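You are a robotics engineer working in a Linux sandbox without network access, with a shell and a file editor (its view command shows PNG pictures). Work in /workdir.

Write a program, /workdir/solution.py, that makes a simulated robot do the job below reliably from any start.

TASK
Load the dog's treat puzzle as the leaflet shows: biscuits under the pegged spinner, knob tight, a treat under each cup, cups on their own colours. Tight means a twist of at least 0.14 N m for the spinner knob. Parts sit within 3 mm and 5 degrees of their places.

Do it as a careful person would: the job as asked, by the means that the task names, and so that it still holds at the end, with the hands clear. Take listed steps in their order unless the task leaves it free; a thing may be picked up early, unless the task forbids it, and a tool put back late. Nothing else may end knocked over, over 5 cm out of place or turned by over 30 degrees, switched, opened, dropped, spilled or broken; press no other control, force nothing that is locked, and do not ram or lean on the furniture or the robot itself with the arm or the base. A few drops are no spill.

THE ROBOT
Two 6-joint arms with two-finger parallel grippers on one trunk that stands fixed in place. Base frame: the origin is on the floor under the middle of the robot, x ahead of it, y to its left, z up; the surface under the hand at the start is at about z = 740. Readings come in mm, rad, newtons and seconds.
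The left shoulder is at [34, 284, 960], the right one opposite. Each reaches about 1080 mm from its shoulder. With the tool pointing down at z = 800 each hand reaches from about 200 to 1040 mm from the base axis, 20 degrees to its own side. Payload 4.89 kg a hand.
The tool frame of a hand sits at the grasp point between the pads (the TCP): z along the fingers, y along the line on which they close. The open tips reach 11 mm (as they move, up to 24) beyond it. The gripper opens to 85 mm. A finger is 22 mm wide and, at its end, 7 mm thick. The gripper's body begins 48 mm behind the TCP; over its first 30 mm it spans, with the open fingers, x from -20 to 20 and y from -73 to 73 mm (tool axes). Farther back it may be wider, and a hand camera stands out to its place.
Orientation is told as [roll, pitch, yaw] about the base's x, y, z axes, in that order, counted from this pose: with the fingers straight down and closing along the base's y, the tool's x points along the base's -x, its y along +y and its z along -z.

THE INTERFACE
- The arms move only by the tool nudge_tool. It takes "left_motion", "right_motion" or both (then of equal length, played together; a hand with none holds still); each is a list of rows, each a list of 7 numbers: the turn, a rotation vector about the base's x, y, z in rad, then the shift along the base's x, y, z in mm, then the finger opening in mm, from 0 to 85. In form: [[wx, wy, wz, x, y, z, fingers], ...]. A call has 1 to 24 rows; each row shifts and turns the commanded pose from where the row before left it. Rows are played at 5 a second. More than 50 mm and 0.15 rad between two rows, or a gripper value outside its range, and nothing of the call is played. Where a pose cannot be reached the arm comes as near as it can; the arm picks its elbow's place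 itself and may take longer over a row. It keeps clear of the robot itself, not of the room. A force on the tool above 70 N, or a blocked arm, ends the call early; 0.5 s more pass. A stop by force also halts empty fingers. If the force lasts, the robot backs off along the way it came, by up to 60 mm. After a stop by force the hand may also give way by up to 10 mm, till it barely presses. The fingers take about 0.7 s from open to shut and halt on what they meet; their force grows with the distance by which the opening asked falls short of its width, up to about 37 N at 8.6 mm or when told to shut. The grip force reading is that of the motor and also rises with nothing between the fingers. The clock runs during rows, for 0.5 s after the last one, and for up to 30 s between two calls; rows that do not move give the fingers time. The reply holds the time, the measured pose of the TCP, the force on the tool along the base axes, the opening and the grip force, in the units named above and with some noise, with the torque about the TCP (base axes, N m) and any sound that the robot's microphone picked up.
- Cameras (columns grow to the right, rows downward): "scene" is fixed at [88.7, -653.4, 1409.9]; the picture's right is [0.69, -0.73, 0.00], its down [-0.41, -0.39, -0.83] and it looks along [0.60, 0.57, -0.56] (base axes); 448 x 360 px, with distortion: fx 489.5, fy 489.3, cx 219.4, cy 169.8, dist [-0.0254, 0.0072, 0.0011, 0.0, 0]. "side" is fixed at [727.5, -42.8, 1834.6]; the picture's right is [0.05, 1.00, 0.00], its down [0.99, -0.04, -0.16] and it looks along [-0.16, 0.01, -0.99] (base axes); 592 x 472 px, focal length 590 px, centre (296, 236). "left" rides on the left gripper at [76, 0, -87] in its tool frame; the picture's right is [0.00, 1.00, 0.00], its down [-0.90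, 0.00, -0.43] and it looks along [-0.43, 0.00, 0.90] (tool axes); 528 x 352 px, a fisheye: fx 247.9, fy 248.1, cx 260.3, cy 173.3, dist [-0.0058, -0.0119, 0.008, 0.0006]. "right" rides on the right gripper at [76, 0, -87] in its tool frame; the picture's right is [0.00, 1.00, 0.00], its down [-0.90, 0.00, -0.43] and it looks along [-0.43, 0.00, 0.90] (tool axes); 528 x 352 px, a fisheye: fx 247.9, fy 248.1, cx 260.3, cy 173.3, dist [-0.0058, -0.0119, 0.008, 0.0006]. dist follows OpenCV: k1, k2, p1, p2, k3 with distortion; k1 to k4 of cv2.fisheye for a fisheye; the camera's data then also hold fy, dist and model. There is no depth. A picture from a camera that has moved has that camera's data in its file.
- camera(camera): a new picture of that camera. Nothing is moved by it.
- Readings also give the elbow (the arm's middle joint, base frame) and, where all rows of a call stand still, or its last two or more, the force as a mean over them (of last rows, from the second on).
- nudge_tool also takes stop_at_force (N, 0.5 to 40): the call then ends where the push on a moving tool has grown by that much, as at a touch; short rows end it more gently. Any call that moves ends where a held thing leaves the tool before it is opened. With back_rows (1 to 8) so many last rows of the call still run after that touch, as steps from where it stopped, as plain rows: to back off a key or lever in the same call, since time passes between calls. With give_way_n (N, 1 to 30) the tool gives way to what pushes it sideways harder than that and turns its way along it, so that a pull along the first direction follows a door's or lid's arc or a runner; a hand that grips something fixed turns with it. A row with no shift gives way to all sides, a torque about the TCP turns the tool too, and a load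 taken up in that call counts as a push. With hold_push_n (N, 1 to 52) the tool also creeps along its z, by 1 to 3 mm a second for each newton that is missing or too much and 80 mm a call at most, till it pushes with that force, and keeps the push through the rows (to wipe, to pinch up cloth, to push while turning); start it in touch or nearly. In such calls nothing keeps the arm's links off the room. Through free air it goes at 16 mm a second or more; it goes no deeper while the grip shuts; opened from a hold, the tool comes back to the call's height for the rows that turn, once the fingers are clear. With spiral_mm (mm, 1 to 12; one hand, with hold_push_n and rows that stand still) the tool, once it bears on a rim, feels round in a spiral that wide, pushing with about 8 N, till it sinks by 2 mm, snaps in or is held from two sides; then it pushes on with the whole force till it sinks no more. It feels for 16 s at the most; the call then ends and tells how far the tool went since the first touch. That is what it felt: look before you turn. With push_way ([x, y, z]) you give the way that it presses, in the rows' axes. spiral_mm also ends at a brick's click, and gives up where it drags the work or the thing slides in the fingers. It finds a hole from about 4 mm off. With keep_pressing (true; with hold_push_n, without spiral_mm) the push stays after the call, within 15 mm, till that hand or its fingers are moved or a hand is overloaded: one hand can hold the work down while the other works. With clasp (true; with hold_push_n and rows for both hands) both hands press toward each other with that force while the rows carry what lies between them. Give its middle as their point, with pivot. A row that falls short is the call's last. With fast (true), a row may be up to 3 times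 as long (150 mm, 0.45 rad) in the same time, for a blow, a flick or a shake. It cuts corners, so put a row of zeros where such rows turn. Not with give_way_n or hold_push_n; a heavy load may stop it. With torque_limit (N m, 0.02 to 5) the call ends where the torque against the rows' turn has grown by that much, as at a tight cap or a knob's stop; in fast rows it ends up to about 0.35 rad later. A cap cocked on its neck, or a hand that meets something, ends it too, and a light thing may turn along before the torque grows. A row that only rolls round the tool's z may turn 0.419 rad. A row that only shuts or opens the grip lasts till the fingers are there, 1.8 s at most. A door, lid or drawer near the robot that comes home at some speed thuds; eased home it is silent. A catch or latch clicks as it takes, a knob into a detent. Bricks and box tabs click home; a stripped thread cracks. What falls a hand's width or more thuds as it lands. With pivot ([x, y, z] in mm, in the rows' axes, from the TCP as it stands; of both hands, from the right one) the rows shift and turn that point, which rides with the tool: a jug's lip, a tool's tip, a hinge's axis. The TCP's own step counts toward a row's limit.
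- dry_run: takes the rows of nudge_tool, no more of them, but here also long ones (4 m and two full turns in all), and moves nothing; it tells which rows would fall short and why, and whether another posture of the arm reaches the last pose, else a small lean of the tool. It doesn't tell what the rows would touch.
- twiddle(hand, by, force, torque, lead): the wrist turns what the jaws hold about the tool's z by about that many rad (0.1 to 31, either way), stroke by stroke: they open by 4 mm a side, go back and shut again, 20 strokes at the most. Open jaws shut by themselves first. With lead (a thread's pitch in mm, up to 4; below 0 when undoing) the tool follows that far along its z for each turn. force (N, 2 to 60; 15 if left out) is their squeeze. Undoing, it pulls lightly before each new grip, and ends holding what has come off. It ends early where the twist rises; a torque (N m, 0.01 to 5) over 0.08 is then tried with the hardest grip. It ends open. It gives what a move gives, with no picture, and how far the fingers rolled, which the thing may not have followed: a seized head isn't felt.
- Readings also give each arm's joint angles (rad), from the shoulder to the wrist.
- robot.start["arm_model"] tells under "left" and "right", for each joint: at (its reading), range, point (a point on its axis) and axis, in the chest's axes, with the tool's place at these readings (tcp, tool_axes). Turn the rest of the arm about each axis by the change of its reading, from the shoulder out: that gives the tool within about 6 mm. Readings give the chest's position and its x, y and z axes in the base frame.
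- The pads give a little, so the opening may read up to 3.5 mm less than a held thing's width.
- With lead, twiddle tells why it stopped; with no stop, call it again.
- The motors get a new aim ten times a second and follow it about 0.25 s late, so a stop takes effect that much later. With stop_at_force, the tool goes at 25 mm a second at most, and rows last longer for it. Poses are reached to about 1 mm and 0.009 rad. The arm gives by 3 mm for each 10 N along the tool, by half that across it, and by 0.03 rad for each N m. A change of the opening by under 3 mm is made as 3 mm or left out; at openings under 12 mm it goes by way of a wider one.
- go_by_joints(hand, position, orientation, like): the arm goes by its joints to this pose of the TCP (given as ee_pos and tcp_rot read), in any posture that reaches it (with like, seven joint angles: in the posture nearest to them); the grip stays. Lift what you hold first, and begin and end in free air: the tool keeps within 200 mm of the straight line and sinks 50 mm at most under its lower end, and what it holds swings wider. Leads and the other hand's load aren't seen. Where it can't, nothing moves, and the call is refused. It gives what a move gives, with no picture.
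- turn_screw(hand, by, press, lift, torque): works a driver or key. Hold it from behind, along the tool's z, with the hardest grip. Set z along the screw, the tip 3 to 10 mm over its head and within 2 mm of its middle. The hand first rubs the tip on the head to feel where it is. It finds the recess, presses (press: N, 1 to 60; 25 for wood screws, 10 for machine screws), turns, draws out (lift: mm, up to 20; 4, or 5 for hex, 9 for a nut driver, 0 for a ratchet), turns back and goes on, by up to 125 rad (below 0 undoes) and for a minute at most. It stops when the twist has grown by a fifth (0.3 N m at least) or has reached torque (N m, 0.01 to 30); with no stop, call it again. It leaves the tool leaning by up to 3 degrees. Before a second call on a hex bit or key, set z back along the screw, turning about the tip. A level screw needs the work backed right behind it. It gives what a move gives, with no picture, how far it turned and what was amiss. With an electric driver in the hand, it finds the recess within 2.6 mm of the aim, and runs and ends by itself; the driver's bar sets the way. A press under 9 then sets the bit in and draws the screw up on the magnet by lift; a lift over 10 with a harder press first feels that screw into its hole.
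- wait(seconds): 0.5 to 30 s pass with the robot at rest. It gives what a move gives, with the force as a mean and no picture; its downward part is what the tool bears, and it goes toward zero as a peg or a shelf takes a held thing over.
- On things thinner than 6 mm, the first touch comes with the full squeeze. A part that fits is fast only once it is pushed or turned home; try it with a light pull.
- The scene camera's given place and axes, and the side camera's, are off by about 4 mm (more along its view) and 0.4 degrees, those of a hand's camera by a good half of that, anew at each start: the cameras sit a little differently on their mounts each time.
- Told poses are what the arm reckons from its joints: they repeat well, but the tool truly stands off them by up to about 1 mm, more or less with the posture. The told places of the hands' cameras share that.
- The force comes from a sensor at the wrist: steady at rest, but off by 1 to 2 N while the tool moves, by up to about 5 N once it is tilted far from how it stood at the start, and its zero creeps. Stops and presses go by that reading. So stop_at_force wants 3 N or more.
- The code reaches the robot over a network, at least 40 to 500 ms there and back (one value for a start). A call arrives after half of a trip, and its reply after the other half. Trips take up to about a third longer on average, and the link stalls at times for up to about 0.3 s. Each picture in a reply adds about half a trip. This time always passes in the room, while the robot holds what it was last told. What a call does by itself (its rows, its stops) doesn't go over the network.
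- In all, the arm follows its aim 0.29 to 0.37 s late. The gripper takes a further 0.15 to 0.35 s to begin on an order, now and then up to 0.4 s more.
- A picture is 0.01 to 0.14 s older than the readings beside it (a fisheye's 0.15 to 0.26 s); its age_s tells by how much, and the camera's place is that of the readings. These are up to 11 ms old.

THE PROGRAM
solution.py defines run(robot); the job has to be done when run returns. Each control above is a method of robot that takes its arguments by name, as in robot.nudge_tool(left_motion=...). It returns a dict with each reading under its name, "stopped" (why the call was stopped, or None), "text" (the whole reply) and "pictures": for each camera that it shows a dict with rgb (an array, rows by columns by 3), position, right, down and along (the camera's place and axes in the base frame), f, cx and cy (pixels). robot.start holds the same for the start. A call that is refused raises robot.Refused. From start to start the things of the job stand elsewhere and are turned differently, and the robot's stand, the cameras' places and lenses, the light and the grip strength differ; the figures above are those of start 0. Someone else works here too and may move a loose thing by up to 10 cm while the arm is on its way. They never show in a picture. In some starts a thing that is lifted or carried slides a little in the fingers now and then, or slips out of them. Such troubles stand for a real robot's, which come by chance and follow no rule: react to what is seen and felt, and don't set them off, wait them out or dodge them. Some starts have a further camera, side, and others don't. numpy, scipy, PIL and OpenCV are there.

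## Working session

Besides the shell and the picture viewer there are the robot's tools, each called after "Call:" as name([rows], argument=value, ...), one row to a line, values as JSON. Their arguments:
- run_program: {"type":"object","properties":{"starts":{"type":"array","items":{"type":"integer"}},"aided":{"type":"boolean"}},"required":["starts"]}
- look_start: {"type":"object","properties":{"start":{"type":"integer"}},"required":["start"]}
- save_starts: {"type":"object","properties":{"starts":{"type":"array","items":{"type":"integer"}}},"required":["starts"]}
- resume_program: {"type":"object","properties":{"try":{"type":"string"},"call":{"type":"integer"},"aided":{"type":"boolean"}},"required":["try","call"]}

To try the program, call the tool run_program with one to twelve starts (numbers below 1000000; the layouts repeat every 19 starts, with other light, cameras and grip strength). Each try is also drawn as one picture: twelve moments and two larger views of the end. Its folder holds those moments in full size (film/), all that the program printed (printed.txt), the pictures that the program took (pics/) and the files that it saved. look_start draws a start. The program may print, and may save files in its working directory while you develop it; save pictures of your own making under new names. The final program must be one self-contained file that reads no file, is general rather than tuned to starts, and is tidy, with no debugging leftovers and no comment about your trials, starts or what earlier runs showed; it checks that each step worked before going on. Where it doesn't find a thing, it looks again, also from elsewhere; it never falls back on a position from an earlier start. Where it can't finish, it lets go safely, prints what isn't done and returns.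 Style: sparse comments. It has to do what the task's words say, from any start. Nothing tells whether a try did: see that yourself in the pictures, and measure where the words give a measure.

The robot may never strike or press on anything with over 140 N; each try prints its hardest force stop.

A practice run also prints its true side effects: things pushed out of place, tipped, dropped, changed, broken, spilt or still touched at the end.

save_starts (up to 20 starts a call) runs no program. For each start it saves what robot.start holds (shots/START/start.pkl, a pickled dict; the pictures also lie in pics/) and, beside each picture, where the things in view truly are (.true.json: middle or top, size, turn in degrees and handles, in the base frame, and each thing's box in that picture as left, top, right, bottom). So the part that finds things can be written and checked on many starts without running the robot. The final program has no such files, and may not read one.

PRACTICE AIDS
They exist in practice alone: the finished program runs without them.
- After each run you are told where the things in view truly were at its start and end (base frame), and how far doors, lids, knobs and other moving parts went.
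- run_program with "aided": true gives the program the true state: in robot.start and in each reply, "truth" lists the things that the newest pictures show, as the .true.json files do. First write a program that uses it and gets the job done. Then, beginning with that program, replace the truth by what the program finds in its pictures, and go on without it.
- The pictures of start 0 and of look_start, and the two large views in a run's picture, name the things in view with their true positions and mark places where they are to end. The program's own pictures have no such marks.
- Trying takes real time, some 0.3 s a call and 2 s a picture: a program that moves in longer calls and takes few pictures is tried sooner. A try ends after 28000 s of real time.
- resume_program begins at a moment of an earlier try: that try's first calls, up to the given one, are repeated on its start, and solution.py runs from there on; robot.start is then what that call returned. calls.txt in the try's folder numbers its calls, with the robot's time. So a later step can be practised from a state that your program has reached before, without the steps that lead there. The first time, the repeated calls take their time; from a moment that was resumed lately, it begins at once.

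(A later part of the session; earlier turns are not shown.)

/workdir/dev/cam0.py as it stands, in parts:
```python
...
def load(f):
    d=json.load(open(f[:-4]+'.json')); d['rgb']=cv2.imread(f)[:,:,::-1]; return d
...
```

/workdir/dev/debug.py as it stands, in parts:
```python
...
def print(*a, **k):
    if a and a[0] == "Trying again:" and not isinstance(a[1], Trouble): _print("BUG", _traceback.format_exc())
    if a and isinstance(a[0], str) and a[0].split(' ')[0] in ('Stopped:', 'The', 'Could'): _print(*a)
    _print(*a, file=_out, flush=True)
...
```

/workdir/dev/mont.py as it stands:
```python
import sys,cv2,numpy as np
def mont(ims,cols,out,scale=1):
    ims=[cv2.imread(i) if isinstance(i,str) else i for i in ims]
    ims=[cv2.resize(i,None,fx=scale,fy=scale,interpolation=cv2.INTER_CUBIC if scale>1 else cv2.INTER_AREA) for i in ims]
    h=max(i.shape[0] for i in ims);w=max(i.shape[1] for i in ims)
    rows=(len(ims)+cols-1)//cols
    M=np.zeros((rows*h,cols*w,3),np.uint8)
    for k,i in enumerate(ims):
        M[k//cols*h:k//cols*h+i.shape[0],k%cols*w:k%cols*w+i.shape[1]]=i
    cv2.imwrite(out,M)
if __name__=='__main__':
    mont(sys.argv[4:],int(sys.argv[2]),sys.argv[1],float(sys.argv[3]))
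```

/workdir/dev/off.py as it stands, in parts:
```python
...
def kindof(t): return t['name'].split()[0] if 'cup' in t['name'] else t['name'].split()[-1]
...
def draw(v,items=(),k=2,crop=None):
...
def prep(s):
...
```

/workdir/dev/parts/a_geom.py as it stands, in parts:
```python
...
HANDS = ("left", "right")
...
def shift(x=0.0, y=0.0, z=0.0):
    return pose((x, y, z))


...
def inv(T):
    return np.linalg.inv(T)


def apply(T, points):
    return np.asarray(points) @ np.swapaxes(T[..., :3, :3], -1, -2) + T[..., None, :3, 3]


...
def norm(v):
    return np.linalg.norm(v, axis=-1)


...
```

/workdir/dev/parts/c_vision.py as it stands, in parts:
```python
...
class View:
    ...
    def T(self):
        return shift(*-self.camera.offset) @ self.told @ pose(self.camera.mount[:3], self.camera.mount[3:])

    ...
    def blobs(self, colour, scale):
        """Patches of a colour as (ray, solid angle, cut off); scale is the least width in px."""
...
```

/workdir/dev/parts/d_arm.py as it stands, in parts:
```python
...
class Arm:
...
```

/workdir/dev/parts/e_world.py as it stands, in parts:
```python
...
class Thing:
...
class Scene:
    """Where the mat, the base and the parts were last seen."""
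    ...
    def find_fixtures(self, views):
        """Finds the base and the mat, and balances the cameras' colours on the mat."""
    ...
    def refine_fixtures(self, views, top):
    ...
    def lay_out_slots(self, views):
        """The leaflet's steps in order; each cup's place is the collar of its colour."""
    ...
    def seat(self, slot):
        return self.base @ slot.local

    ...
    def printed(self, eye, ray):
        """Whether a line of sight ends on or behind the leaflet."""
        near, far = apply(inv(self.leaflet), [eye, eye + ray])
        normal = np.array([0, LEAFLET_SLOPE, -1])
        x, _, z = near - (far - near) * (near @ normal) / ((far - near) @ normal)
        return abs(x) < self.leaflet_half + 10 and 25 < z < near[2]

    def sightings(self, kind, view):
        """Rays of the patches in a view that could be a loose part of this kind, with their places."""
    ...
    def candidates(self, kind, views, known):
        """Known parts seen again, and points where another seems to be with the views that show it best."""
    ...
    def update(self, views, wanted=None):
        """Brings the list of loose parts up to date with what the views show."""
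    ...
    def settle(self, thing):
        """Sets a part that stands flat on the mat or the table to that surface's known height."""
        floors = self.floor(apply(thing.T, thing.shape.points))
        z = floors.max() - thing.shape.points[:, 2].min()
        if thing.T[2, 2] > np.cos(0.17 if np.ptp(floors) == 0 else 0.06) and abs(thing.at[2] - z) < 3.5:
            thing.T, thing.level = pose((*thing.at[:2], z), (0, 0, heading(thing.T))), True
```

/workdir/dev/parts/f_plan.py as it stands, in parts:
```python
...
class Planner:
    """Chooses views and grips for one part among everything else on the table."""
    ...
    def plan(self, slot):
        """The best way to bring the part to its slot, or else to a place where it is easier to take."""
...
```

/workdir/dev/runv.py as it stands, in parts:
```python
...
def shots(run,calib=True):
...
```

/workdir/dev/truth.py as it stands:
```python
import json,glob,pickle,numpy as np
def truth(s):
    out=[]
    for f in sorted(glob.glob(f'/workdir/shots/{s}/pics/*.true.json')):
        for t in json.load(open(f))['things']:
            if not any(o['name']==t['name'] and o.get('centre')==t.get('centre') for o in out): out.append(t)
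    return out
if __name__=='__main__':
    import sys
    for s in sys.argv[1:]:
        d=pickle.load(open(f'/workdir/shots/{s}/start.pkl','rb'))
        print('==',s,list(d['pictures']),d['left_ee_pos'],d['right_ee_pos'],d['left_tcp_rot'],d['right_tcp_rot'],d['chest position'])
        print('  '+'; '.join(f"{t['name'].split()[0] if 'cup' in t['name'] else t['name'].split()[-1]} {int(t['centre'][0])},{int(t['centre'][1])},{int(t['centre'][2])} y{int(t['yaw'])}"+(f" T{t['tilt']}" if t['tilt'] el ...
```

```bash
cd /workdir; for r in 57 59 64 68; do echo == $r; grep -nE 'DROP|Trying|Looking|Stopped' runs/022_start$r/notes.txt | cut -c1-150 | tail -8; done; cat dev/t12.py dev/t31.py
```

```text
== 57
79:Trying again: test drop
141:DROP knob [736.17  64.26 837.33] [ 0.19  0.13 -0.97]
142:Trying again: test drop
253:DROP treat [ 613.58 -163.83  835.69] [ 0.46 -0.73 -0.51]
254:Trying again: test drop
304:DROP blue [ 805.35 -111.64  844.02] [ 0.37  0.71 -0.6 ]
305:Trying again: test drop
366:Stopped: no blue was found. Not done: blue, orange, red.
== 59
297:Trying again: no way to get at the treat
306:Trying again: no way to get at the treat
314:Trying again: no way to get at the treat
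322:Trying again: no way to get at the treat
331:Trying again: no way to get at the treat
339:Trying again: no way to get at the treat
348:Trying again: no way to get at the treat
349:Stopped: the treat could not be put in its place. Not done: treat, blue, orange, red.
== 64
143:Trying again: left arm: stopped in row 6 (left hand): the held thing left the tool; the commanded pose is now the measured one
223:DROP treat [ 823.45 -113.3   836.37] [ 0.64 -0.24 -0.73]
224:Trying again: test drop
284:Trying again: the treat slipped out
404:DROP treat [ 644.01 -310.6   838.81] [ 0.07 -0.05 -1.  ]
405:Trying again: test drop
447:Trying again: the treat stays behind
723:Stopped: the treat could not be put in its place. Not done: treat, blue, orange, red.
== 68
250:Trying again: test drop
302:DROP treat [ 766.57 -142.74  834.56] [-0.08  0.75 -0.66]
303:Trying again: test drop
337:DROP blue [ 728.13 -202.72  847.14] [ 0.09  0.01 -1.  ]
338:Trying again: test drop
374:DROP orange [ 883.26 -309.02  847.84] [ 0.22  0.25 -0.94]
375:Trying again: test drop
429:Stopped: no orange was found. Not done: orange, red.
from off import *
import sys
class J: pass
def fake(s):
    j=J(); j.robot=J(); j.robot.start=j.reading=pickle.load(open(f'/workdir/shots/{s}/start.pkl','rb')); arms=[Arm(j,h) for h in HANDS]
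    tr=truth(s); sc=Scene(); b=[t for t in tr if 'base' in t['name']][0]; sc.base=raised(tp(b),776)
    m=[t for t in tr if 'mat' in t['name']]; sc.mat=raised(tp(m[0]),748) if m else sc.base@shift(0,-10,-28)
    sc.holder=Thing('holder',sc.mat@shift(*HOLDER))
    sc.slots = ([Slot("biscuit", shift(x, 0, -10) @ spin(PI / 2)) for x in WELLS]+ [Slot("spinner", shift(POST, 0, 7)), Slot("knob", shift(POST, 0, 26)), Slot("peg", shift(PEG_HOLE, 0, 11.3))]+ [Slot("treat", shift(*at, 8.5)) for at in COLLARS]+ [Slot(c, shift(*at, 18)) for c, at in zip(CUPS, COLLARS)])
    for t in tr:
        k=kindof(t)
        if k in COUNTS:
            T=tp(t)
            if t['tilt']:
                x,y,_=apply(inv(sc.mat),[T[:3,3]])[0]/(*MAT_HALF,1); o=unit(sc.mat[:3,0]*x if abs(x)>abs(y) else sc.mat[:3,1]*y)
                R=pose(turn=np.cross(UP,o)*np.radians(t['tilt'])); T=shift(*T[:3,3])@R@spin(np.radians(t['yaw']) if t['tilt']<80 else np.pi/2)
            T[2,3]+=(sc.floor(apply(T,SHAPES[k].points))-apply(T,SHAPES[k].points)[:,2]).max() if not t['tilt'] else 0
            sc.things.append(Thing(k,T))
    return arms,sc
def desc(m,th,P):
    a=th.T@m.grip; b=m.goal@m.grip
    r=P.rise(b[None],hand_points(m.width,m.width+8))[0,0]
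    return f"{th.kind[:4]}{'' if m.slot else '>>'} {m.arm.name[0]} {m.cost:.1f}"+(f" l{np.degrees(np.arccos(-a[2,2])):.0f}/{np.degrees(np.arccos(-b[2,2])):.0f}" if min(-a[2,2],-b[2,2])<.999 else '')+(f' r{r:.1f}' if r>0 else '')+(' END' if m.width==20.3 else '')
if __name__=='__main__':
  for s in map(int,sys.argv[1:]):
    arms,sc=fake(s); o=[]; t0=time.time()
    for slot in sc.slots:
        seat=sc.base@slot.local
        th=min((t for t in sc.things if t.kind==slot.kind),key=lambda t:norm(t.at-seat[:3,3]))
        for i in range(3):
            P=Planner(arms,sc,th)
            try: P.viewpoints(th.at,arms); m=P.plan(slot)
            except Trouble as e: o.append(f'!!{e}'); break
            if m is None: o.append('!!NONE '+th.kind); break
            o.append(desc(m,th,P)); th.T=m.goal
            if m.slot: break
        sc.things.remove(th); th.T=seat; slot.thing=th
    print(s,'; '.join(o),f'{time.time()-t0:.0f}s',flush=True)
from t12 import *
from collections import Counter
seed=int(sys.argv[1]); rng=np.random.default_rng(seed); stat=Counter(); t00=time.time()
while time.time()-t00<float(sys.argv[2]):
    s=int(rng.integers(19)); arms,sc=fake(s); n=int(rng.integers(11))
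    for slot in sc.slots[:n+1]:
        seat=sc.base@slot.local
        th=min((t for t in sc.things if t.kind==slot.kind),key=lambda t:norm(t.at-seat[:3,3]))
        if slot is not sc.slots[n]: sc.things.remove(th); th.T=seat; slot.thing=th
    kind=slot.kind; G=sc.ground(without=th); a0=th.at.copy()
    for _ in range(200):
        R=rests(kind); rest=R[rng.choice([0,1,len(R)-1,len(R)-1])] if kind not in BONES else R[rng.integers(len(R))]
        if kind=='peg': rest=pose(turn=(PI/2-0.075,0,0))
        at=a0+(seat[:3,3]-a0)*rng.uniform(0,1)+rng.normal(0,30,3)
        T=pose(at,(0,0,rng.uniform(0,2*PI)))@rest; P=apply(T,th.shape.skin)
        h=G.maps[0].ravel()[G.index(P)]
        if np.ptp(h)<0.5: break
    else: continue
    th.T=shift(z=h.max()-P[:,2].min())@T; o=[]; first=th.T.copy()
    for i in range(4):
        Pl=Planner(arms,sc,th); m=Pl.plan(slot)
        if m is None: o.append('!!NONE'); break
        o.append(desc(m,th,Pl)); th.T=m.goal
        if m.slot: break
    else: o.append('!!LOOP')
    lie='up' if first[2,2]>.7 else 'down' if first[2,2]<-.7 else 'side'; k='cup' if kind in CUPS else kind
    stat[k,lie,o[-1][2:] if '!!' in o[-1] else len(o)]+=1
    if '!!' in o[-1] or len(o)>3: print(s,kind,first[:3,3].round(),first[:3,2].round(1),'; '.join(o),flush=True)
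print(sorted(stat.items(),key=str))
```

```bash
cd /workdir/dev; cat > t33.py <<'EOF'
from runv import *
log,cams,tr=prep(4); sv=[e['v'] for e in log if e['tag']=='survey']
for c in cams.values(): c.gain[:]=1
sc=Scene(); sc.find_fixtures(sv); sc.refine_fixtures(sv,776); sc.lay_out_slots(sv); sc.update(sv)
b=[t for t in sc.things if t.kind=='blue'][0]; print(b.at, apply(inv(sc.leaflet),[b.at]),apply(inv(sc.mat),[b.at]))
P=[e for e in log if e['tag'][0]=='part']
import off; off.note=lambda *a:None
for a,c in zip(P[::2],P[1::2]):
    w=min(sc.things,key=lambda th:norm(th.at-a['tag'][2])); sc.update([a['v'],c['v']],w)
    if not any(t.kind=='blue' for t in sc.things):
        print('lost at',a['tag'],[ (v.eye,[(r,sc.printed(v.eye,r),s,cut) for r,s,cut in v.blobs('blue',5)]) for v in (a['v'],c['v'])])
        cv2.imwrite('/workdir/v/a.png',np.hstack([draw(v,[(b.shape,b.T)],k=1) for v in (a['v'],c['v'])])); break
EOF
python t33.py 2>&1 | tail -8
```

```text
  seen treat [ 670.59 -282.78  754.09] 1.0 0.81
  seen treat [ 625.1  -124.22  748.38] 1.0 0.79
  seen treat [ 913.04 -287.36  755.49] 1.0 0.93
  seen blue [ 713.4  -176.02  765.46] 1.0 0.84
  seen orange [ 613.5  -224.38  761.22] 0.97 0.85
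  seen red [ 619.89 -369.97  760.89] 0.98 0.82
[ 713.4  -176.02  765.46] [[ 186.72 -237.37   25.46]] [[185.35 -65.86  17.47]]
lost at ('part', 'blue paw cup', [714.0, -175.0, 766.0]) [(array([ 655.21, -104.49,  949.47]), [(array([ 0.28, -0.35, -0.89]), np.False_, np.float64(0.042826489793589), False), (array([ 0.75,  0.06, -0.66]), np.False_, np.float64(0.01198296240617885), False)]), (array([ 680.82, -257.08,  949.16]), [(array([ 0.53,  0.16, -0.83]), np.False_, np.float64(0.038062571225053854), False)])]
```

```bash
cd /workdir/dev; python t33.py 2>&1 | head -5 >/dev/null; cat > t33.py <<'EOF'
from runv import *
log,cams,tr=prep(4); sv=[e['v'] for e in log if e['tag']=='survey']
for c in cams.values(): c.gain[:]=1
sc=Scene(); sc.find_fixtures(sv); sc.refine_fixtures(sv,776); sc.lay_out_slots(sv); sc.update(sv)
b=[t for t in sc.things if t.kind=='blue'][0]
P=[e for e in log if e['tag'][0]=='part']
import off
for a,c in zip(P[::2],P[1::2]):
    if 'blue' not in a['tag'][1]: continue
    w=min(sc.things,key=lambda th:norm(th.at-a['tag'][2])); vs=[a['v'],c['v']]
    print([[ (s[2],s[3]) for s in sc.sightings('blue',v)] for v in vs]); print(sc.candidates('blue',vs,[]))
    sc.update(vs,w)
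    print([(t.kind,t.at) for t in sc.things], sc.holder.at)
EOF
python t33.py 2>&1 | tail -8 | cut -c1-1200
```

```text
  seen blue [ 713.4  -176.02  765.46] 1.0 0.84
  seen orange [ 613.5  -224.38  761.22] 0.97 0.85
  seen red [ 619.89 -369.97  760.89] 0.98 0.82
[[(array([ 715.03, -178.38,  760.  ]), False)], [(array([ 802.42, -221.49,  760.  ]), False)]]
([], [(array([ 715.03, -178.38,  760.  ]), [<off.View object at 0x7fd343117250>, <off.View object at 0x7fd3431171d0>]), (array([ 802.42, -221.49,  760.  ]), [<off.View object at 0x7fd343117250>, <off.View object at 0x7fd3431171d0>])])
  seen blue [ 713.67 -176.24  764.37] 1.0 0.21
  seen blue [ 800.58 -222.07  760.46] -0.99 0.18
[('orange', array([ 613.5 , -224.38,  761.22])), ('treat', array([ 913.04, -287.36,  755.49])), ('peg', array([ 762.81, -267.78,  772.4 ])), ('knob', array([668.18, 223.46, 757.63])), ('treat', array([ 670.59, -282.78,  754.09])), ('treat', array([ 625.1 , -124.22,  748.38])), ('red', array([ 619.89, -369.97,  760.89])), ('spinner', array([856.83, 265.19, 754.62])), ('biscuit', array([923.84, -17.91, 754.15])), ('biscuit', array([665.29, 298.79, 756.44]))] [ 875.01 -181.34  757.98]
```

View /workdir/v/a.png

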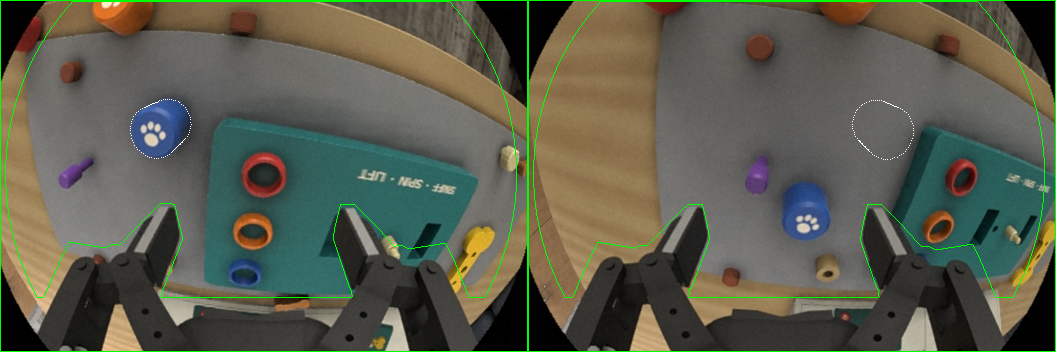

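```bash
cd /workdir/dev; cat > t34.py <<'EOF'
"""Planner on the last close-up of a run with the measured leaflet."""
from runv import *
import sys,off
run,kind=sys.argv[1:3]
sc,out,cams=shots(run)
class J: pass
st,log=pickle.load(open(f'/workdir/runs/{run}/log.pkl','rb'))
j=J(); j.robot=J(); j.robot.start=j.reading=st; arms=[Arm(j,h) for h in HANDS]
tr={}
for s in out[-12:]:
    for t in s.truth:
        if 'centre' in t and kindof(t)==kind: tr[tuple(t['centre'])]=t
print([(t['centre'],t['tilt'],apply(inv(sc.leaflet),[t['centre']])[0].round()) for t in tr.values()])
slot=[s for s in sc.slots if s.kind==kind][-1]
for s in sc.slots:
    if s.kind!=kind: s.thing=Thing(s.kind,sc.seat(s)@shift(z=-100))
for k in range(len(out)-1,len(out)-8,-2):
    sc.things=[]; sc.update([s.v for s in out[k-1:k+1]])
    for th in sc.things:
        if apply(inv(sc.mat),[th.at])[0,1]>120:
            sc.settle(th); P=Planner(arms,sc,th); m=P.plan(slot)
            print(k,th.at,th.T[:3,2],'plan',m and (m.cost,m.arm.name,bool(m.slot),(th.T@m.grip)[:3,2]))
cv2.imwrite('/workdir/v/a.png',np.hstack([draw(s.v,[(t.shape,t.T) for t in sc.things],k=1) for s in out[-2:]]))
EOF
(python t34.py 022_start59 treat; python t34.py 022_start68 orange) 2>&1 | grep -v '^leaflet' | cut -c1-300 > /tmp/o1 & (python t34.py 022_start57 blue; python t34.py 022_start64 treat) 2>&1 | grep -v '^leaflet'| cut -c1-300 > /tmp/o2; wait; cat /tmp/o1 /tmp/o2
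```

```text
[([843.0, 151.0, 748.0], 0, array([-105.,   -8.,    8.])), ([699.0, 190.0, 784.0], 0, array([-146., -151.,   44.])), ([645.0, 191.0, 784.0], 0, array([-148., -205.,   44.]))]
  seen treat [842.49 150.63 748.52] 1.0 0.89
136 [842.49 150.63 748.36] [0. 0. 1.] plan (np.float64(7.596393034465097), 'left', True, array([-0.15,  0.02, -0.99]))
  seen treat [842.5  150.66 748.18] 1.0 0.78
134 [842.5  150.66 748.36] [0. 0. 1.] plan (np.float64(6.4038973037886855), 'left', True, array([-0.15, -0.01, -0.99]))
  seen treat [842.74 150.59 748.01] 1.0 0.9
132 [842.74 150.59 748.36] [ 0. -0.  1.] plan (np.float64(5.937737177984221), 'left', True, array([ 0.,  0., -1.]))
  seen treat [698.92 190.9  784.52] 0.99 0.73
  seen treat [642.82 190.86 787.58] 0.86 0.65
[([1020.0, -364.0, 761.0], 91, array([273.,  69.,  21.]))]
  seen orange [ 981.6  -352.4   746.98] -0.29 -0.07
  seen orange [1012.77 -456.42  756.72] 0.17 0.07
  seen orange [ 927.92 -602.85  758.95] 0.13 0.01
  seen orange [ 870.42 -548.44  767.65] 0.39 0.0
[([832.0, -92.0, 767.0], 49, array([ 62., -13.,  27.]))]
  seen blue [832.08 -92.68 763.07] -0.2 0.65
139 [832.08 -92.68 763.07] [ 0.98  0.02 -0.2 ] plan (np.float64(15.658219331362108), 'right', False, array([ 0.23, -0.11, -0.97]))
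  seen blue [ 829.76 -100.03  773.63] -0.41 0.57
137 [ 829.76 -100.03  773.63] [ 0.34 -0.85 -0.41] plan (np.float64(18.815479448535353), 'left', False, array([ 0.41, -0.29, -0.87]))
  seen blue [829.55 -89.97 769.55] -0.18 0.53
135 [829.55 -89.97 769.55] [ 0.21  0.96 -0.18] plan None
  seen blue [831.29 -98.82 760.89] -0.53 0.54
133 [831.29 -98.82 760.89] [ 0.51  0.68 -0.53] plan None
[([885.0, -87.0, 750.0], 90, array([-30., -17.,  10.])), ([741.0, -185.0, 784.0], 180, array([  69., -160.,   44.])), ([793.0, -182.0, 784.0], 0, array([  66., -108.,   44.])), ([885.0, -95.0, 750.0], 90, array([-22., -17.,  10.])), ([885.0, -99.0, 750.0], 90, array([-18., -16.,  10.])), ([886.0, -1
  seen treat [ 740.15 -184.07  785.91] 1.0 0.65
  seen treat [ 794.03 -182.56  784.12] 0.96 0.66
  seen treat [ 886.69 -109.39  748.82] 0.77 0.74
319 [ 886.69 -109.39  748.82] [ 0.63 -0.03  0.77] plan (np.float64(11.795257254454247), 'right', False, array([-0.09,  0.08, -0.99]))
  seen treat [ 884.63 -106.4   750.77] 0.79 0.7
317 [ 884.63 -106.4   750.77] [-0.37  0.48  0.79] plan None
  seen treat [ 885.43 -103.95  750.58] 0.16 0.75
315 [ 885.43 -103.95  750.58] [0.98 0.08 0.16] plan None
  seen treat [884.97 -98.36 750.19] 0.87 0.72
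313 [884.97 -98.36 750.19] [-0.38  0.3   0.87] plan (np.float64(8.663331969002423), 'right', True, array([ 0.38, -0.3 , -0.87]))
```

```bash
cd /workdir; grep -nE 'DROP|Trying|Looking|twiddle|knob' runs/022_start61/notes.txt | cut -c1-190 | head -70; echo; grep -nE -B6 -A6 'has moved' runs/022_start65/notes.txt | cut -c1-190 | head -50
```

```text
1:  [pic 1 call 3 left] base [790, 10, 775] y-90 t0; biscuit [923, -17, 756] y-65 t0; biscuit [667, 299, 756] y-61 t0; spinner [858, 265, 755] y3 t0; peg [764, -266, 772] y137 t0; treat [671
22:  seen knob [667.71 222.67 761.1 ] 0.99 0.93
23:  seen knob [870.02 635.1  753.2 ] 0.21 0.17
24:  seen knob [686.95 633.87 754.09] 0.35 0.1
62:DROP biscuit [706.55  76.62 840.8 ] [ 0.02 -0.77 -0.63]
63:Trying again: test drop
110:Trying again: the biscuit stays behind
170:  seen knob [669.13 223.76 758.84] 1.0 0.86
171:move knob left 1.73 direct 29.8 True [ 0.    0.   18.73] [ 0.  0. -1.]
173:pregrasp knob 0.9 [-0.32  0.1  -0.  ] 1.11
174:grip knob 5.0 29.6 [0.26 0.62 0.29] 18.7
175:  [pic 69 call 239 left] knob [818, -19, 819] y-148 t0
176:hold knob 0.9 [-0.41  0.24 -0.02] [-0.  0.  0.] 18.3
177:wide knob 0.9 [-0.17  0.23 -0.37] [-0.    1.46  0.06]
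179:ease knob [ 0.22 -0.12  0.01] [-0.6  1.2 -1.2] 18.7
180:   call twiddle the grip shut on nothing
181:twiddle [790.5  49.5 829.3] 2.62 2 0.0
182:   call twiddle the jaws are shut, and hold nothing
183:twiddle [790.5  49.5 829.3] 0.0 0 0.0
184:   call twiddle the jaws are shut, and hold nothing
185:twiddle [790.5  49.5 829.3] 0.0 0 0.0
186:   call twiddle the jaws are shut, and hold nothing
187:twiddle [790.5  49.6 829.3] 0.0 0 0.0
188:   call twiddle the jaws are shut, and hold nothing
189:twiddle [790.5  49.5 829.3] 0.0 0 0.0
190:   call twiddle the jaws are shut, and hold nothing
191:Trying again: the knob did not run down its thread
192:  [pic 70 call 251 left] spinner [791, 50, 783] y-90 t0; knob [862, 51, 787] y-178 t180
193:hold knob 0.0 [0. 0. 0.] [-0. -0. -0.] 0.0
194:wide knob 0.0 [0. 0. 0.] [-0. -0. -0.]
198:seated knob 0.11 [0.51 6.44 0.13] [  0.16  -0.05 -11.87]
200:  seen knob [861.73  50.32 782.71] 1.0 0.83
203:  seen knob [862.16  51.27 783.39] 1.0 0.77
204:move knob left 1.93 direct 29.8 True [ 0.    0.   18.73] [ 0.  0. -1.]
206:pregrasp knob 0.89 [-1.62 -1.55 -0.  ] 6.09
207:grip knob 5.0 30.1 [-0.26  0.18 -0.21] 20.9
208:  [pic 76 call 268 left] knob [745, -11, 821] y81 t180
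209:hold knob 0.51 [-0.04 -0.22 -0.02] [ 0.   -0.01 -0.  ] 20.2
210:wide knob 0.58 [-1.05 -0.45  1.35] [ 0.02 -4.98 -0.07]
212:ease knob [0.04 0.18 2.96] [-0.4  0.8  1.5] 20.4
213:  [pic 77 call 274 left] knob [744, -12, 820] y81 t180
214:hold knob 0.51 [-0.24 -0.24 -0.03] [ 0.   -0.01 -0.  ] 20.6
215:wide knob 0.63 [-1.05 -0.48  1.01] [ 0.01 -4.32 -0.06]
217:ease knob [-0.18 -0.69  2.16] [-0.7  0.6  1.1] 20.4
218:  [pic 78 call 281 left] base [791, 10, 775] y-90 t0; knob [744, -12, 820] y81 t178
219:hold knob 0.56 [ 0.14  0.05 -0.  ] [-0.   -0.01 -0.  ] 20.4
220:wide knob 0.69 [-1.09 -0.25  1.77] [-0.01 -9.31 -0.14]
222:ease knob [-1.15 -0.75  2.49] [0.  0.3 1.1] 20.6
223:Trying again: the knob does not go into its place
224:  [pic 79 call 288 left] knob [789, 46, 820] y81 t179
225:hold knob 0.49 [-0.09  0.17  0.04] [ 0.    0.01 -0.  ] 20.3
226:wide knob 0.51 [-1.4  -0.01  2.05] [ 0.   -7.26 -0.1 ]
227:  [pic 80 call 290 left] knob [854, 243, 784] y157 t178
228:hold knob 0.75 [0.04 0.18 0.05] [-0. -0. -0.] 20.6
229:wide knob 0.84 [-0.87  0.13  1.48] [-0.   -5.83 -0.13]
230:  [pic 81 call 296 left] knob [855, 243, 759] y157 t180
233:seated knob 0.07 [0.01 5.66 0.62] [ 0.09 -0.01 -2.27]
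237:  seen knob [854.49 243.33 754.36] 1.0 0.78
238:move knob left 2.54 direct 29.8 False [ 0.    0.   21.23] [ 0.  0. -1.]
240:pregrasp knob 0.86 [0.34 0.42 0.  ] -1.89
241:grip knob 5.0 30.4 [-0.03  0.95  0.07] 25.6
242:  [pic 86 call 312 left] knob [744, -8, 823] y37 t175
243:hold knob 0.41 [ 0.   -0.34 -0.34] [-0.01 -1.02  0.  ] 25.9
244:wide knob 0.64 [ 1.44 -0.33 -2.97] [ 0.01 -4.88 -0.09]
246:ease knob [ 0.2  -0.79  2.3 ] [-0.4  0.7  1.3] 26.5
247:  [pic 87 call 318 left] knob [744, -10, 820] y37 t171
248:hold knob 0.64 [-0.26 -0.24 -0.02] [ 0.    0.02 -0.01] 26.2
249:wide knob 0.65 [-0.53 -0.22  0.37] [ 0.01 -1.29 -0.08]
251:ease knob [-0.36 -0.6   0.83] [ 0.5  1.5 14.1] 19.6
252:   call twiddle the grip shut on nothing

38-  seen biscuit [701.44 210.77 755.13] 1.0 0.77
39-  seen knob [660.88  99.37 754.22] 0.98 0.14
40-  seen orange [665.25 303.3  761.55] -0.18 0.12
41-move biscuit left 7.21 direct 45.7 True [ 0.    3.71 24.54] [-0.   -0.15 -0.99]
42-  [pic 17 call 43 left] biscuit [726, 157, 756] y61 t0
43-pregrasp biscuit 0.0 [0. 0. 0.] 0.0
44:Trying again: the biscuit has moved
45-  [pic 18 call 47 left] biscuit [736, 138, 756] y60 t0
46-  [pic 19 call 49 left] 
47-base 0.9 [ 0.06 -0.09  0.21] -0.08
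48-seated biscuit 0.0 [ 0.  0. -0.] [-0. -0. -0.]
49-  [pic 20 call 51 left] 
50-  [pic 21 call 53 left] 
```

```bash
cd /workdir; for r in runs/02[02]_*; do echo -n "$r: "; grep -E 'ease knob|^twiddle' $r/notes.txt | head -4 | cut -c1-70 | tr '\n' '|'; echo; done; cat dev/t17.py; python dev/t17.py 022_start61 238 246 2>&1 | cut -c1-420
```

```text
runs/020_start24: ease knob [ 0.06 -0.03  2.6 ] [-1.  -0.3  0.4] 17.0|ease knob [-0.82  0.28 -0.34] [-0.8 -0.5  4. ] 17.1|twiddle [791.4  87.3 825.7] 17.28 7 44.5|twiddle [790.4  86.6 823.5] 15.71 6 44.5|
runs/020_start25: ease knob [-0.11 -0.25 -0.31] [-2.3  0.2  4.8] 23.1|twiddle [789.4 107.  825.9] 18.33 7 44.5|twiddle [789.4 107.2 824.3] 15.71 6 44.5|twiddle [789.1 107.1 825.8] 3.68 4 44.5|
runs/020_start27: ease knob [ 0.07  0.41 -0.39] [-0.5 -0.2  3.1] 23.0|twiddle [832.2  -0.1 825. ] 17.45 7 44.5|twiddle [831.9   0.1 822.7] 15.71 6 44.5|twiddle [831.9  -0.2 822.3] 4.52 4 44.5|
runs/020_start28: ease knob [ 0.   -0.01  0.36] [-0.7  0.9  4. ] 25.4|twiddle [795.5  65.7 826.1] 17.28 7 44.3|twiddle [795.9  66.  824.3] 15.71 6 44.3|twiddle [795.8  66.1 823.8] 4.5 4 44.8|
runs/020_start37: ease knob [-0.04  1.03  0.32] [-0.3  0.4  0.4] 21.6|twiddle [839.5  -0.6 825.3] 17.45 7 44.4|twiddle [839.7  -0.5 822.9] 15.71 6 44.4|twiddle [840.   -0.4 823.1] 4.45 5 44.0|
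runs/020_start42: ease knob [-0.48  0.28 -0.22] [-0.4  0.   0. ] 24.8|twiddle [790.5  50.3 826.9] 18.33 7 44.4|twiddle [790.9  50.5 825.4] 15.71 6 44.4|twiddle [790.6  50.7 824.9] 3.63 4 43.5|
runs/020_start45: ease knob [-0.46  0.22 -1.08] [-0.3  0.5  0.1] 23.5|twiddle [742.  -45.3 823.7] 17.45 7 44.5|twiddle [742.4 -44.5 820.8] 15.71 6 44.5|twiddle [742.2 -44.4 820.5] 4.54 4 44.5|
runs/020_start49: ease knob [-0.31 -0.39 -0.03] [-1.1  1.2  6.3] 22.4|twiddle [788.1 -57.3 825. ] 18.5 7 44.3|twiddle [789.2 -58.3 822.8] 15.71 6 44.3|twiddle [788.8 -57.7 821.8] 3.25 4 44.1|
runs/020_start50: ease knob [ 0.3   0.19 -0.25] [-1.8  1.5  4.4] 18.1|twiddle [689.6  50.2 825.8] 18.5 7 44.4|twiddle [690.5  50.2 824.4] 15.71 6 44.4|twiddle [690.5  49.8 825.4] 3.51 4 44.4|
runs/020_start51: ease knob [-0.19  0.1   0.82] [-2.5 -0.6 -0.4] 18.8|twiddle [791.6 -27.8 829.1] 17.45 7 44.5|twiddle [791.6 -28.  826.9] 15.71 6 44.5|twiddle [791.6 -27.8 826.4] 6.3 5 44.5|
runs/020_start52: ease knob [-0.16 -0.11 -0.24] [-2.4  1.5  4. ] 21.2|twiddle [689.8 -50.  824.9] 18.33 7 44.6|twiddle [690.7 -50.5 822.1] 15.71 6 44.6|twiddle [690.3 -50.2 822.3] 3.53 5 44.3|
runs/020_start55: ease knob [ 0.18  0.41 -0.26] [-1.8  0.7  4.2] 24.8|twiddle [790.  149.8 825.4] 18.33 7 44.9|twiddle [790.  149.6 822.6] 15.71 6 44.9|twiddle [789.8 149.3 821.8] 3.6 4 44.4|
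runs/022_start57: ease knob [ 0.25 -0.34  3.03] [0.2 0.3 0.4] 17.6|ease knob [ 0.12 -0.51  0.89] [-0.2  0.3  1.1] 17.6|twiddle [690.   -0.1 825.1] 19.2 7 44.8|twiddle [690.1   0.1 822.6] 15.71 6 44.8|
runs/022_start58: ease knob [-0.42  0.12  0.02] [-0.3  1.6  3.7] 19.3|twiddle [834.  173.1 823.3] 18.33 7 44.3|twiddle [833.3 173.7 820.7] 15.71 6 44.3|twiddle [834.  173.5 821.2] 3.58 4 44.0|
runs/022_start59: ease knob [-0.2   0.52  0.69] [ 0.2 -0.8  0.4] 21.5|twiddle [697.2  52.6 825.8] 17.28 7 44.5|twiddle [697.3  52.7 823.3] 15.71 6 44.5|twiddle [697.1  53.  822.5] 4.54 4 44.8|
runs/022_start60: ease knob [ 0.08 -0.06 -0.39] [-0.9  0.2  3.6] 27.7|twiddle [841.   43.  824.3] 17.28 7 44.4|twiddle [840.9  42.9 821.9] 15.71 6 44.0|twiddle [841.   42.8 821.7] 4.47 4 44.4|
runs/022_start61: ease knob [ 0.22 -0.12  0.01] [-0.6  1.2 -1.2] 18.7|twiddle [790.5  49.5 829.3] 2.62 2 0.0|twiddle [790.5  49.5 829.3] 0.0 0 0.0|twiddle [790.5  49.5 829.3] 0.0 0 0.0|
runs/022_start62: ease knob [-0.42 -0.19  0.05] [0.  0.1 0.7] 26.8|twiddle [790.3  88.1 825. ] 17.28 7 44.8|twiddle [790.5  88.  822.8] 15.71 6 44.8|twiddle [790.5  87.9 822.4] 4.47 4 44.4|
runs/022_start63: ease knob [ 0.   -0.32  6.28] [-1.4 -1.7  0.1] 22.5|ease knob [0.17 3.07 0.24] [-2.   0.4  4.9] 22.3|twiddle [788.9 108.9 830.1] 17.28 7 44.5|twiddle [789.1 108.7 827.3] 15.71 6 43.9|
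runs/022_start64: ease knob [-0.02 -0.09  0.39] [0.1 0.  1. ] 18.2|twiddle [742.  -44.4 825.2] 19.37 7 44.5|twiddle [742.  -44.  822.3] 15.71 6 44.5|twiddle [741.8 -44.2 822. ] 2.32 3 44.5|
runs/022_start65: 
runs/022_start66: ease knob [-0.08  0.45 -0.54] [-1.   1.5  4.8] 26.8|twiddle [795.8  66.  824.6] 17.28 7 44.7|twiddle [796.2  66.2 822.8] 15.71 6 44.4|twiddle [795.9  66.2 822.5] 4.45 4 44.4|
runs/022_start67: ease knob [0.03 0.27 0.24] [-1.7  0.6  4.9] 26.5|twiddle [790.6  50.4 825.9] 17.28 7 44.9|twiddle [791.6  49.4 823.9] 15.71 6 44.9|twiddle [790.4  50.8 823.1] 4.59 4 44.6|
runs/022_start68: ease knob [-0.29 -0.02 -0.39] [1.7 2.2 4.1] 24.0|twiddle [787.3 -56.9 825.1] 19.55 7 44.8|twiddle [787.6 -57.7 823.3] 15.71 6 44.5|twiddle [787.6 -58.  823.2] 2.29 3 44.5|
import pickle,glob,sys,collections,numpy as np
np.set_printoptions(precision=1,suppress=True,linewidth=200)
run,a,b=sys.argv[1],int(sys.argv[2]),int(sys.argv[3])
st,log=pickle.load(open(f'/workdir/runs/{run}/log.pkl','rb'))
for i,(n,kw,o) in enumerate(log):
    if a<=i+1<=b:
        if n=='camera': print(i+1,'camera',kw['camera'],len(o['truth'])); continue
        h='left' if 'left_motion' in kw or kw.get('hand')=='left' else 'right'
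        rows=np.array(kw.get(h+'_motion',[[0]*7]))
        print(i+1,n[:5],h[0],f"t{o['clock']:.1f}",len(rows),rows[:,3:6].sum(0),f'op{rows[-1,6]:.1f}',{k:v for k,v in kw.items() if 'motion' not in k and k!='hand'} or '','->',np.array(o[h+'_ee_pos']),'F',np.array(o[h+'_contact_force']),'w',o[h+'_grip_width'],'g',o[h+'_grasp_force'],(o['stopped'] or '')[:90],len(o['truth']))
238 nudge l t417.0 10 [ 148.4 -243.2   38.7] op24.8  -> [817.4 -19.2 837.3] F [-0.2  0.5  0.8] w 29.6 g 18.3  14
239 camera left 14
240 nudge l t419.1 5 [-27.3  69.4  -0. ] op24.8  -> [789.5  50.8 837. ] F [-0.3  0.3  0.8] w 29.6 g 18.1  14
241 nudge l t420.2 2 [ 0.6 -0.6  0.3] op24.8  -> [789.7  50.3 837.8] F [0.  0.5 0.5] w 29.6 g 18.6  14
242 nudge l t422.2 7 [  0.4  -0.1 -12.5] op24.8 {'stop_at_force': 7} -> [790.3  50.1 827.8] F [-0.6  1.2 -1.2] w 30.1 g 18.7 stopped in row 7 (left hand): the force on the tool changed by as much as was asked; the c 14
243 twidd l t444.1 1 [0 0 0] op0.0 {'by': 20, 'force': 15, 'torque': 0.25, 'lead': 1.25} -> [790.5  49.5 829.3] F [-0.1  0.2  1.2] w 0.0 g 27.1 the grip shut on nothing 14
244 twidd l t446.4 1 [0 0 0] op0.0 {'by': 20, 'force': 15, 'torque': 0.25, 'lead': 1.25} -> [790.5  49.5 829.3] F [-0.2  0.6  1. ] w 0.0 g 27.3 the jaws are shut, and hold nothing 14
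245 twidd l t448.6 1 [0 0 0] op0.0 {'by': 20, 'force': 15, 'torque': 0.25, 'lead': 1.25} -> [790.5  49.5 829.3] F [0.1 0.6 1. ] w 0.0 g 28.2 the jaws are shut, and hold nothing 14
246 twidd l t450.9 1 [0 0 0] op0.0 {'by': 20, 'force': 15, 'torque': 0.25, 'lead': 1.25} -> [790.5  49.6 829.3] F [-0.2  0.4  1. ] w 0.0 g 27.0 the jaws are shut, and hold nothing 14
```

```bash
cd /workdir; sed -n 252,330p runs/022_start61/notes.txt | cut -c1-170
```

```text
   call twiddle the grip shut on nothing
twiddle [789.   50.9 836.7] 4.71 3 0.0
   call twiddle the jaws are shut, and hold nothing
twiddle [789.   50.9 836.7] 0.0 0 0.0
   call twiddle the jaws are shut, and hold nothing
twiddle [789.   50.9 836.7] 0.0 0 0.0
   call twiddle the jaws are shut, and hold nothing
twiddle [789.   50.9 836.7] 0.0 0 0.0
   call twiddle the jaws are shut, and hold nothing
twiddle [789.   50.9 836.7] 0.0 0 0.0
   call twiddle the jaws are shut, and hold nothing
Trying again: the knob did not run down its thread
  [pic 88 call 332 left] spinner [790, 50, 783] y-88 t0; knob [757, 52, 792] y138 t144
hold knob 0.0 [ 0. -0.  0.] [0. 0. 0.] 0.1
wide knob 0.0 [ 0. -0.  0.] [0. 0. 0.]
  [pic 89 call 334 left] 
  [pic 90 call 336 left] 
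base 0.83 [-0.83  0.57 -0.16] 0.04
seated knob 0.09 [0.82 6.51 0.97] [  0.12  -0.01 -11.03]
seated spinner 0.81 [-0.22 -0.55  0.98] [1.2  0.03 2.1 ]
  seen knob [756.8   52.58 793.27] -0.83 0.55
  [pic 91 call 338 left] 
  [pic 92 call 340 left] 
  seen knob [756.97  52.84 789.22] 0.97 0.53
move knob left 3.11 direct 29.8 False [ 0.    0.   23.23] [ 0.  0. -1.]
  [pic 93 call 342 left] 
pregrasp knob 0.6 [-1.41  0.18 -0.  ] -2.76
grip knob 5.0 29.6 [-0.01  0.43 -0.24] 19.1
  [pic 94 call 350 left] knob [744, -11, 822] y92 t144
hold knob 0.22 [ 2.65 -0.03  0.23] [ 0.01  0.01 -0.  ] 18.7
wide knob 0.57 [-8.59 -0.49 11.57] [ 0.02 13.02  0.02]
base 0.87 [ 0.33 -0.39  0.19] -0.09
Trying again: the knob has slid in the fingers
  [pic 95 call 351 left] 
hold knob 0.53 [-0.92 -0.16  0.3 ] [ 0.02  0.89 -0.01] 18.7
wide knob 0.62 [-3.72 -0.24  5.26] [ -0.05 -11.4    0.03]
  [pic 96 call 353 left] knob [675, 267, 796] y165 t130
hold knob 0.24 [-0.63  0.14 -0.31] [-0.   -0.56  0.  ] 19.1
wide knob 0.84 [ 3.47  0.25 -7.17] [ -0.01 -16.92  -0.01]
  [pic 97 call 359 left] knob [689, 268, 759] y171 t180
  [pic 98 call 361 left] 
base 0.85 [ 0.04 -0.11 -0.49] -0.04
seated knob 0.0 [-3.67  2.65  0.04] [ 0.07  0.08 10.95]
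seated spinner 0.86 [-0.46 -1.16  0.5 ] [-0.39  0.04  2.25]
  seen knob [589.92  82.51 753.29] 0.27 0.08
  seen knob [614.31  84.58 756.  ] 0.13 0.04
  [pic 99 call 363 left] 
  [pic 100 call 365 left] 
  seen knob [689.12 267.22 758.8 ] -1.0 0.74
move knob left 18.32 relay 29.8 False [  2.86 -10.67 -15.49] [-0.17  0.65  0.74]
  [pic 101 call 368 left] 
pregrasp knob 0.91 [0.41 0.98 0.  ] 1.15
grip knob 5.0 30.1 [ 0.23  0.4  -0.01] 26.7
  [pic 102 call 376 left] knob [664, 219, 787] y1 t90
hold knob 0.55 [ 0.02 -0.41 -0.03] [-0.08  0.98 -0.09] 26.7
wide knob 0.65 [-6.74 -0.49 13.71] [ 0.1  13.87  0.4 ]
  [pic 103 call 382 left] knob [661, 220, 763] y0 t90
  [pic 104 call 384 left] 
  seen knob [660.62 219.3  762.85] -0.0 0.7
  seen knob [624.02 199.41 763.68] 0.98 -0.03
  seen knob [619.28 165.79 757.23] 0.16 0.04
move knob left 9.38 relay 29.8 False [-3.48 12.98 15.55] [ 0.19 -0.69 -0.7 ]
  [pic 105 call 387 left] 
pregrasp knob 0.89 [-0.5   2.61  0.  ] -1.17
grip knob 5.0 29.1 [-0.22 -0.16 -0.28] 21.1
  [pic 106 call 394 left] knob [685, 266, 786] y-77 t0
hold knob 0.86 [ 0.87 -0.04 -0.63] [0.01 1.42 0.  ] 21.3
wide knob 0.94 [ 1.14 -0.14 -0.66] [0.06 2.43 0.06]
  [pic 107 call 400 left] knob [685, 266, 759] y-78 t0
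  [pic 108 call 402 left] 
  seen knob [684.71 265.93 757.87] 1.0 0.79
move knob left 2.52 direct 29.8 True [ 0.    0.   18.73] [ 0.  0. -1.]
  [pic 109 call 404 left] 
pregrasp knob 0.92 [0.24 0.69 0.  ] 0.26
grip knob 5.0 30.1 [ 0.12 -0.05  0.59] 25.9
  [pic 110 call 412 left] knob [818, -20, 819] y-137 t0
hold knob 0.79 [-0.28  0.03 -0.02] [-0.    0.01 -0.  ] 26.7
wide knob 0.83 [-0.25  0.07 -0.1 ] [ 0.    1.62 -0.12]
base 0.9 [-0.53  1.31  0.51] 0.14
```

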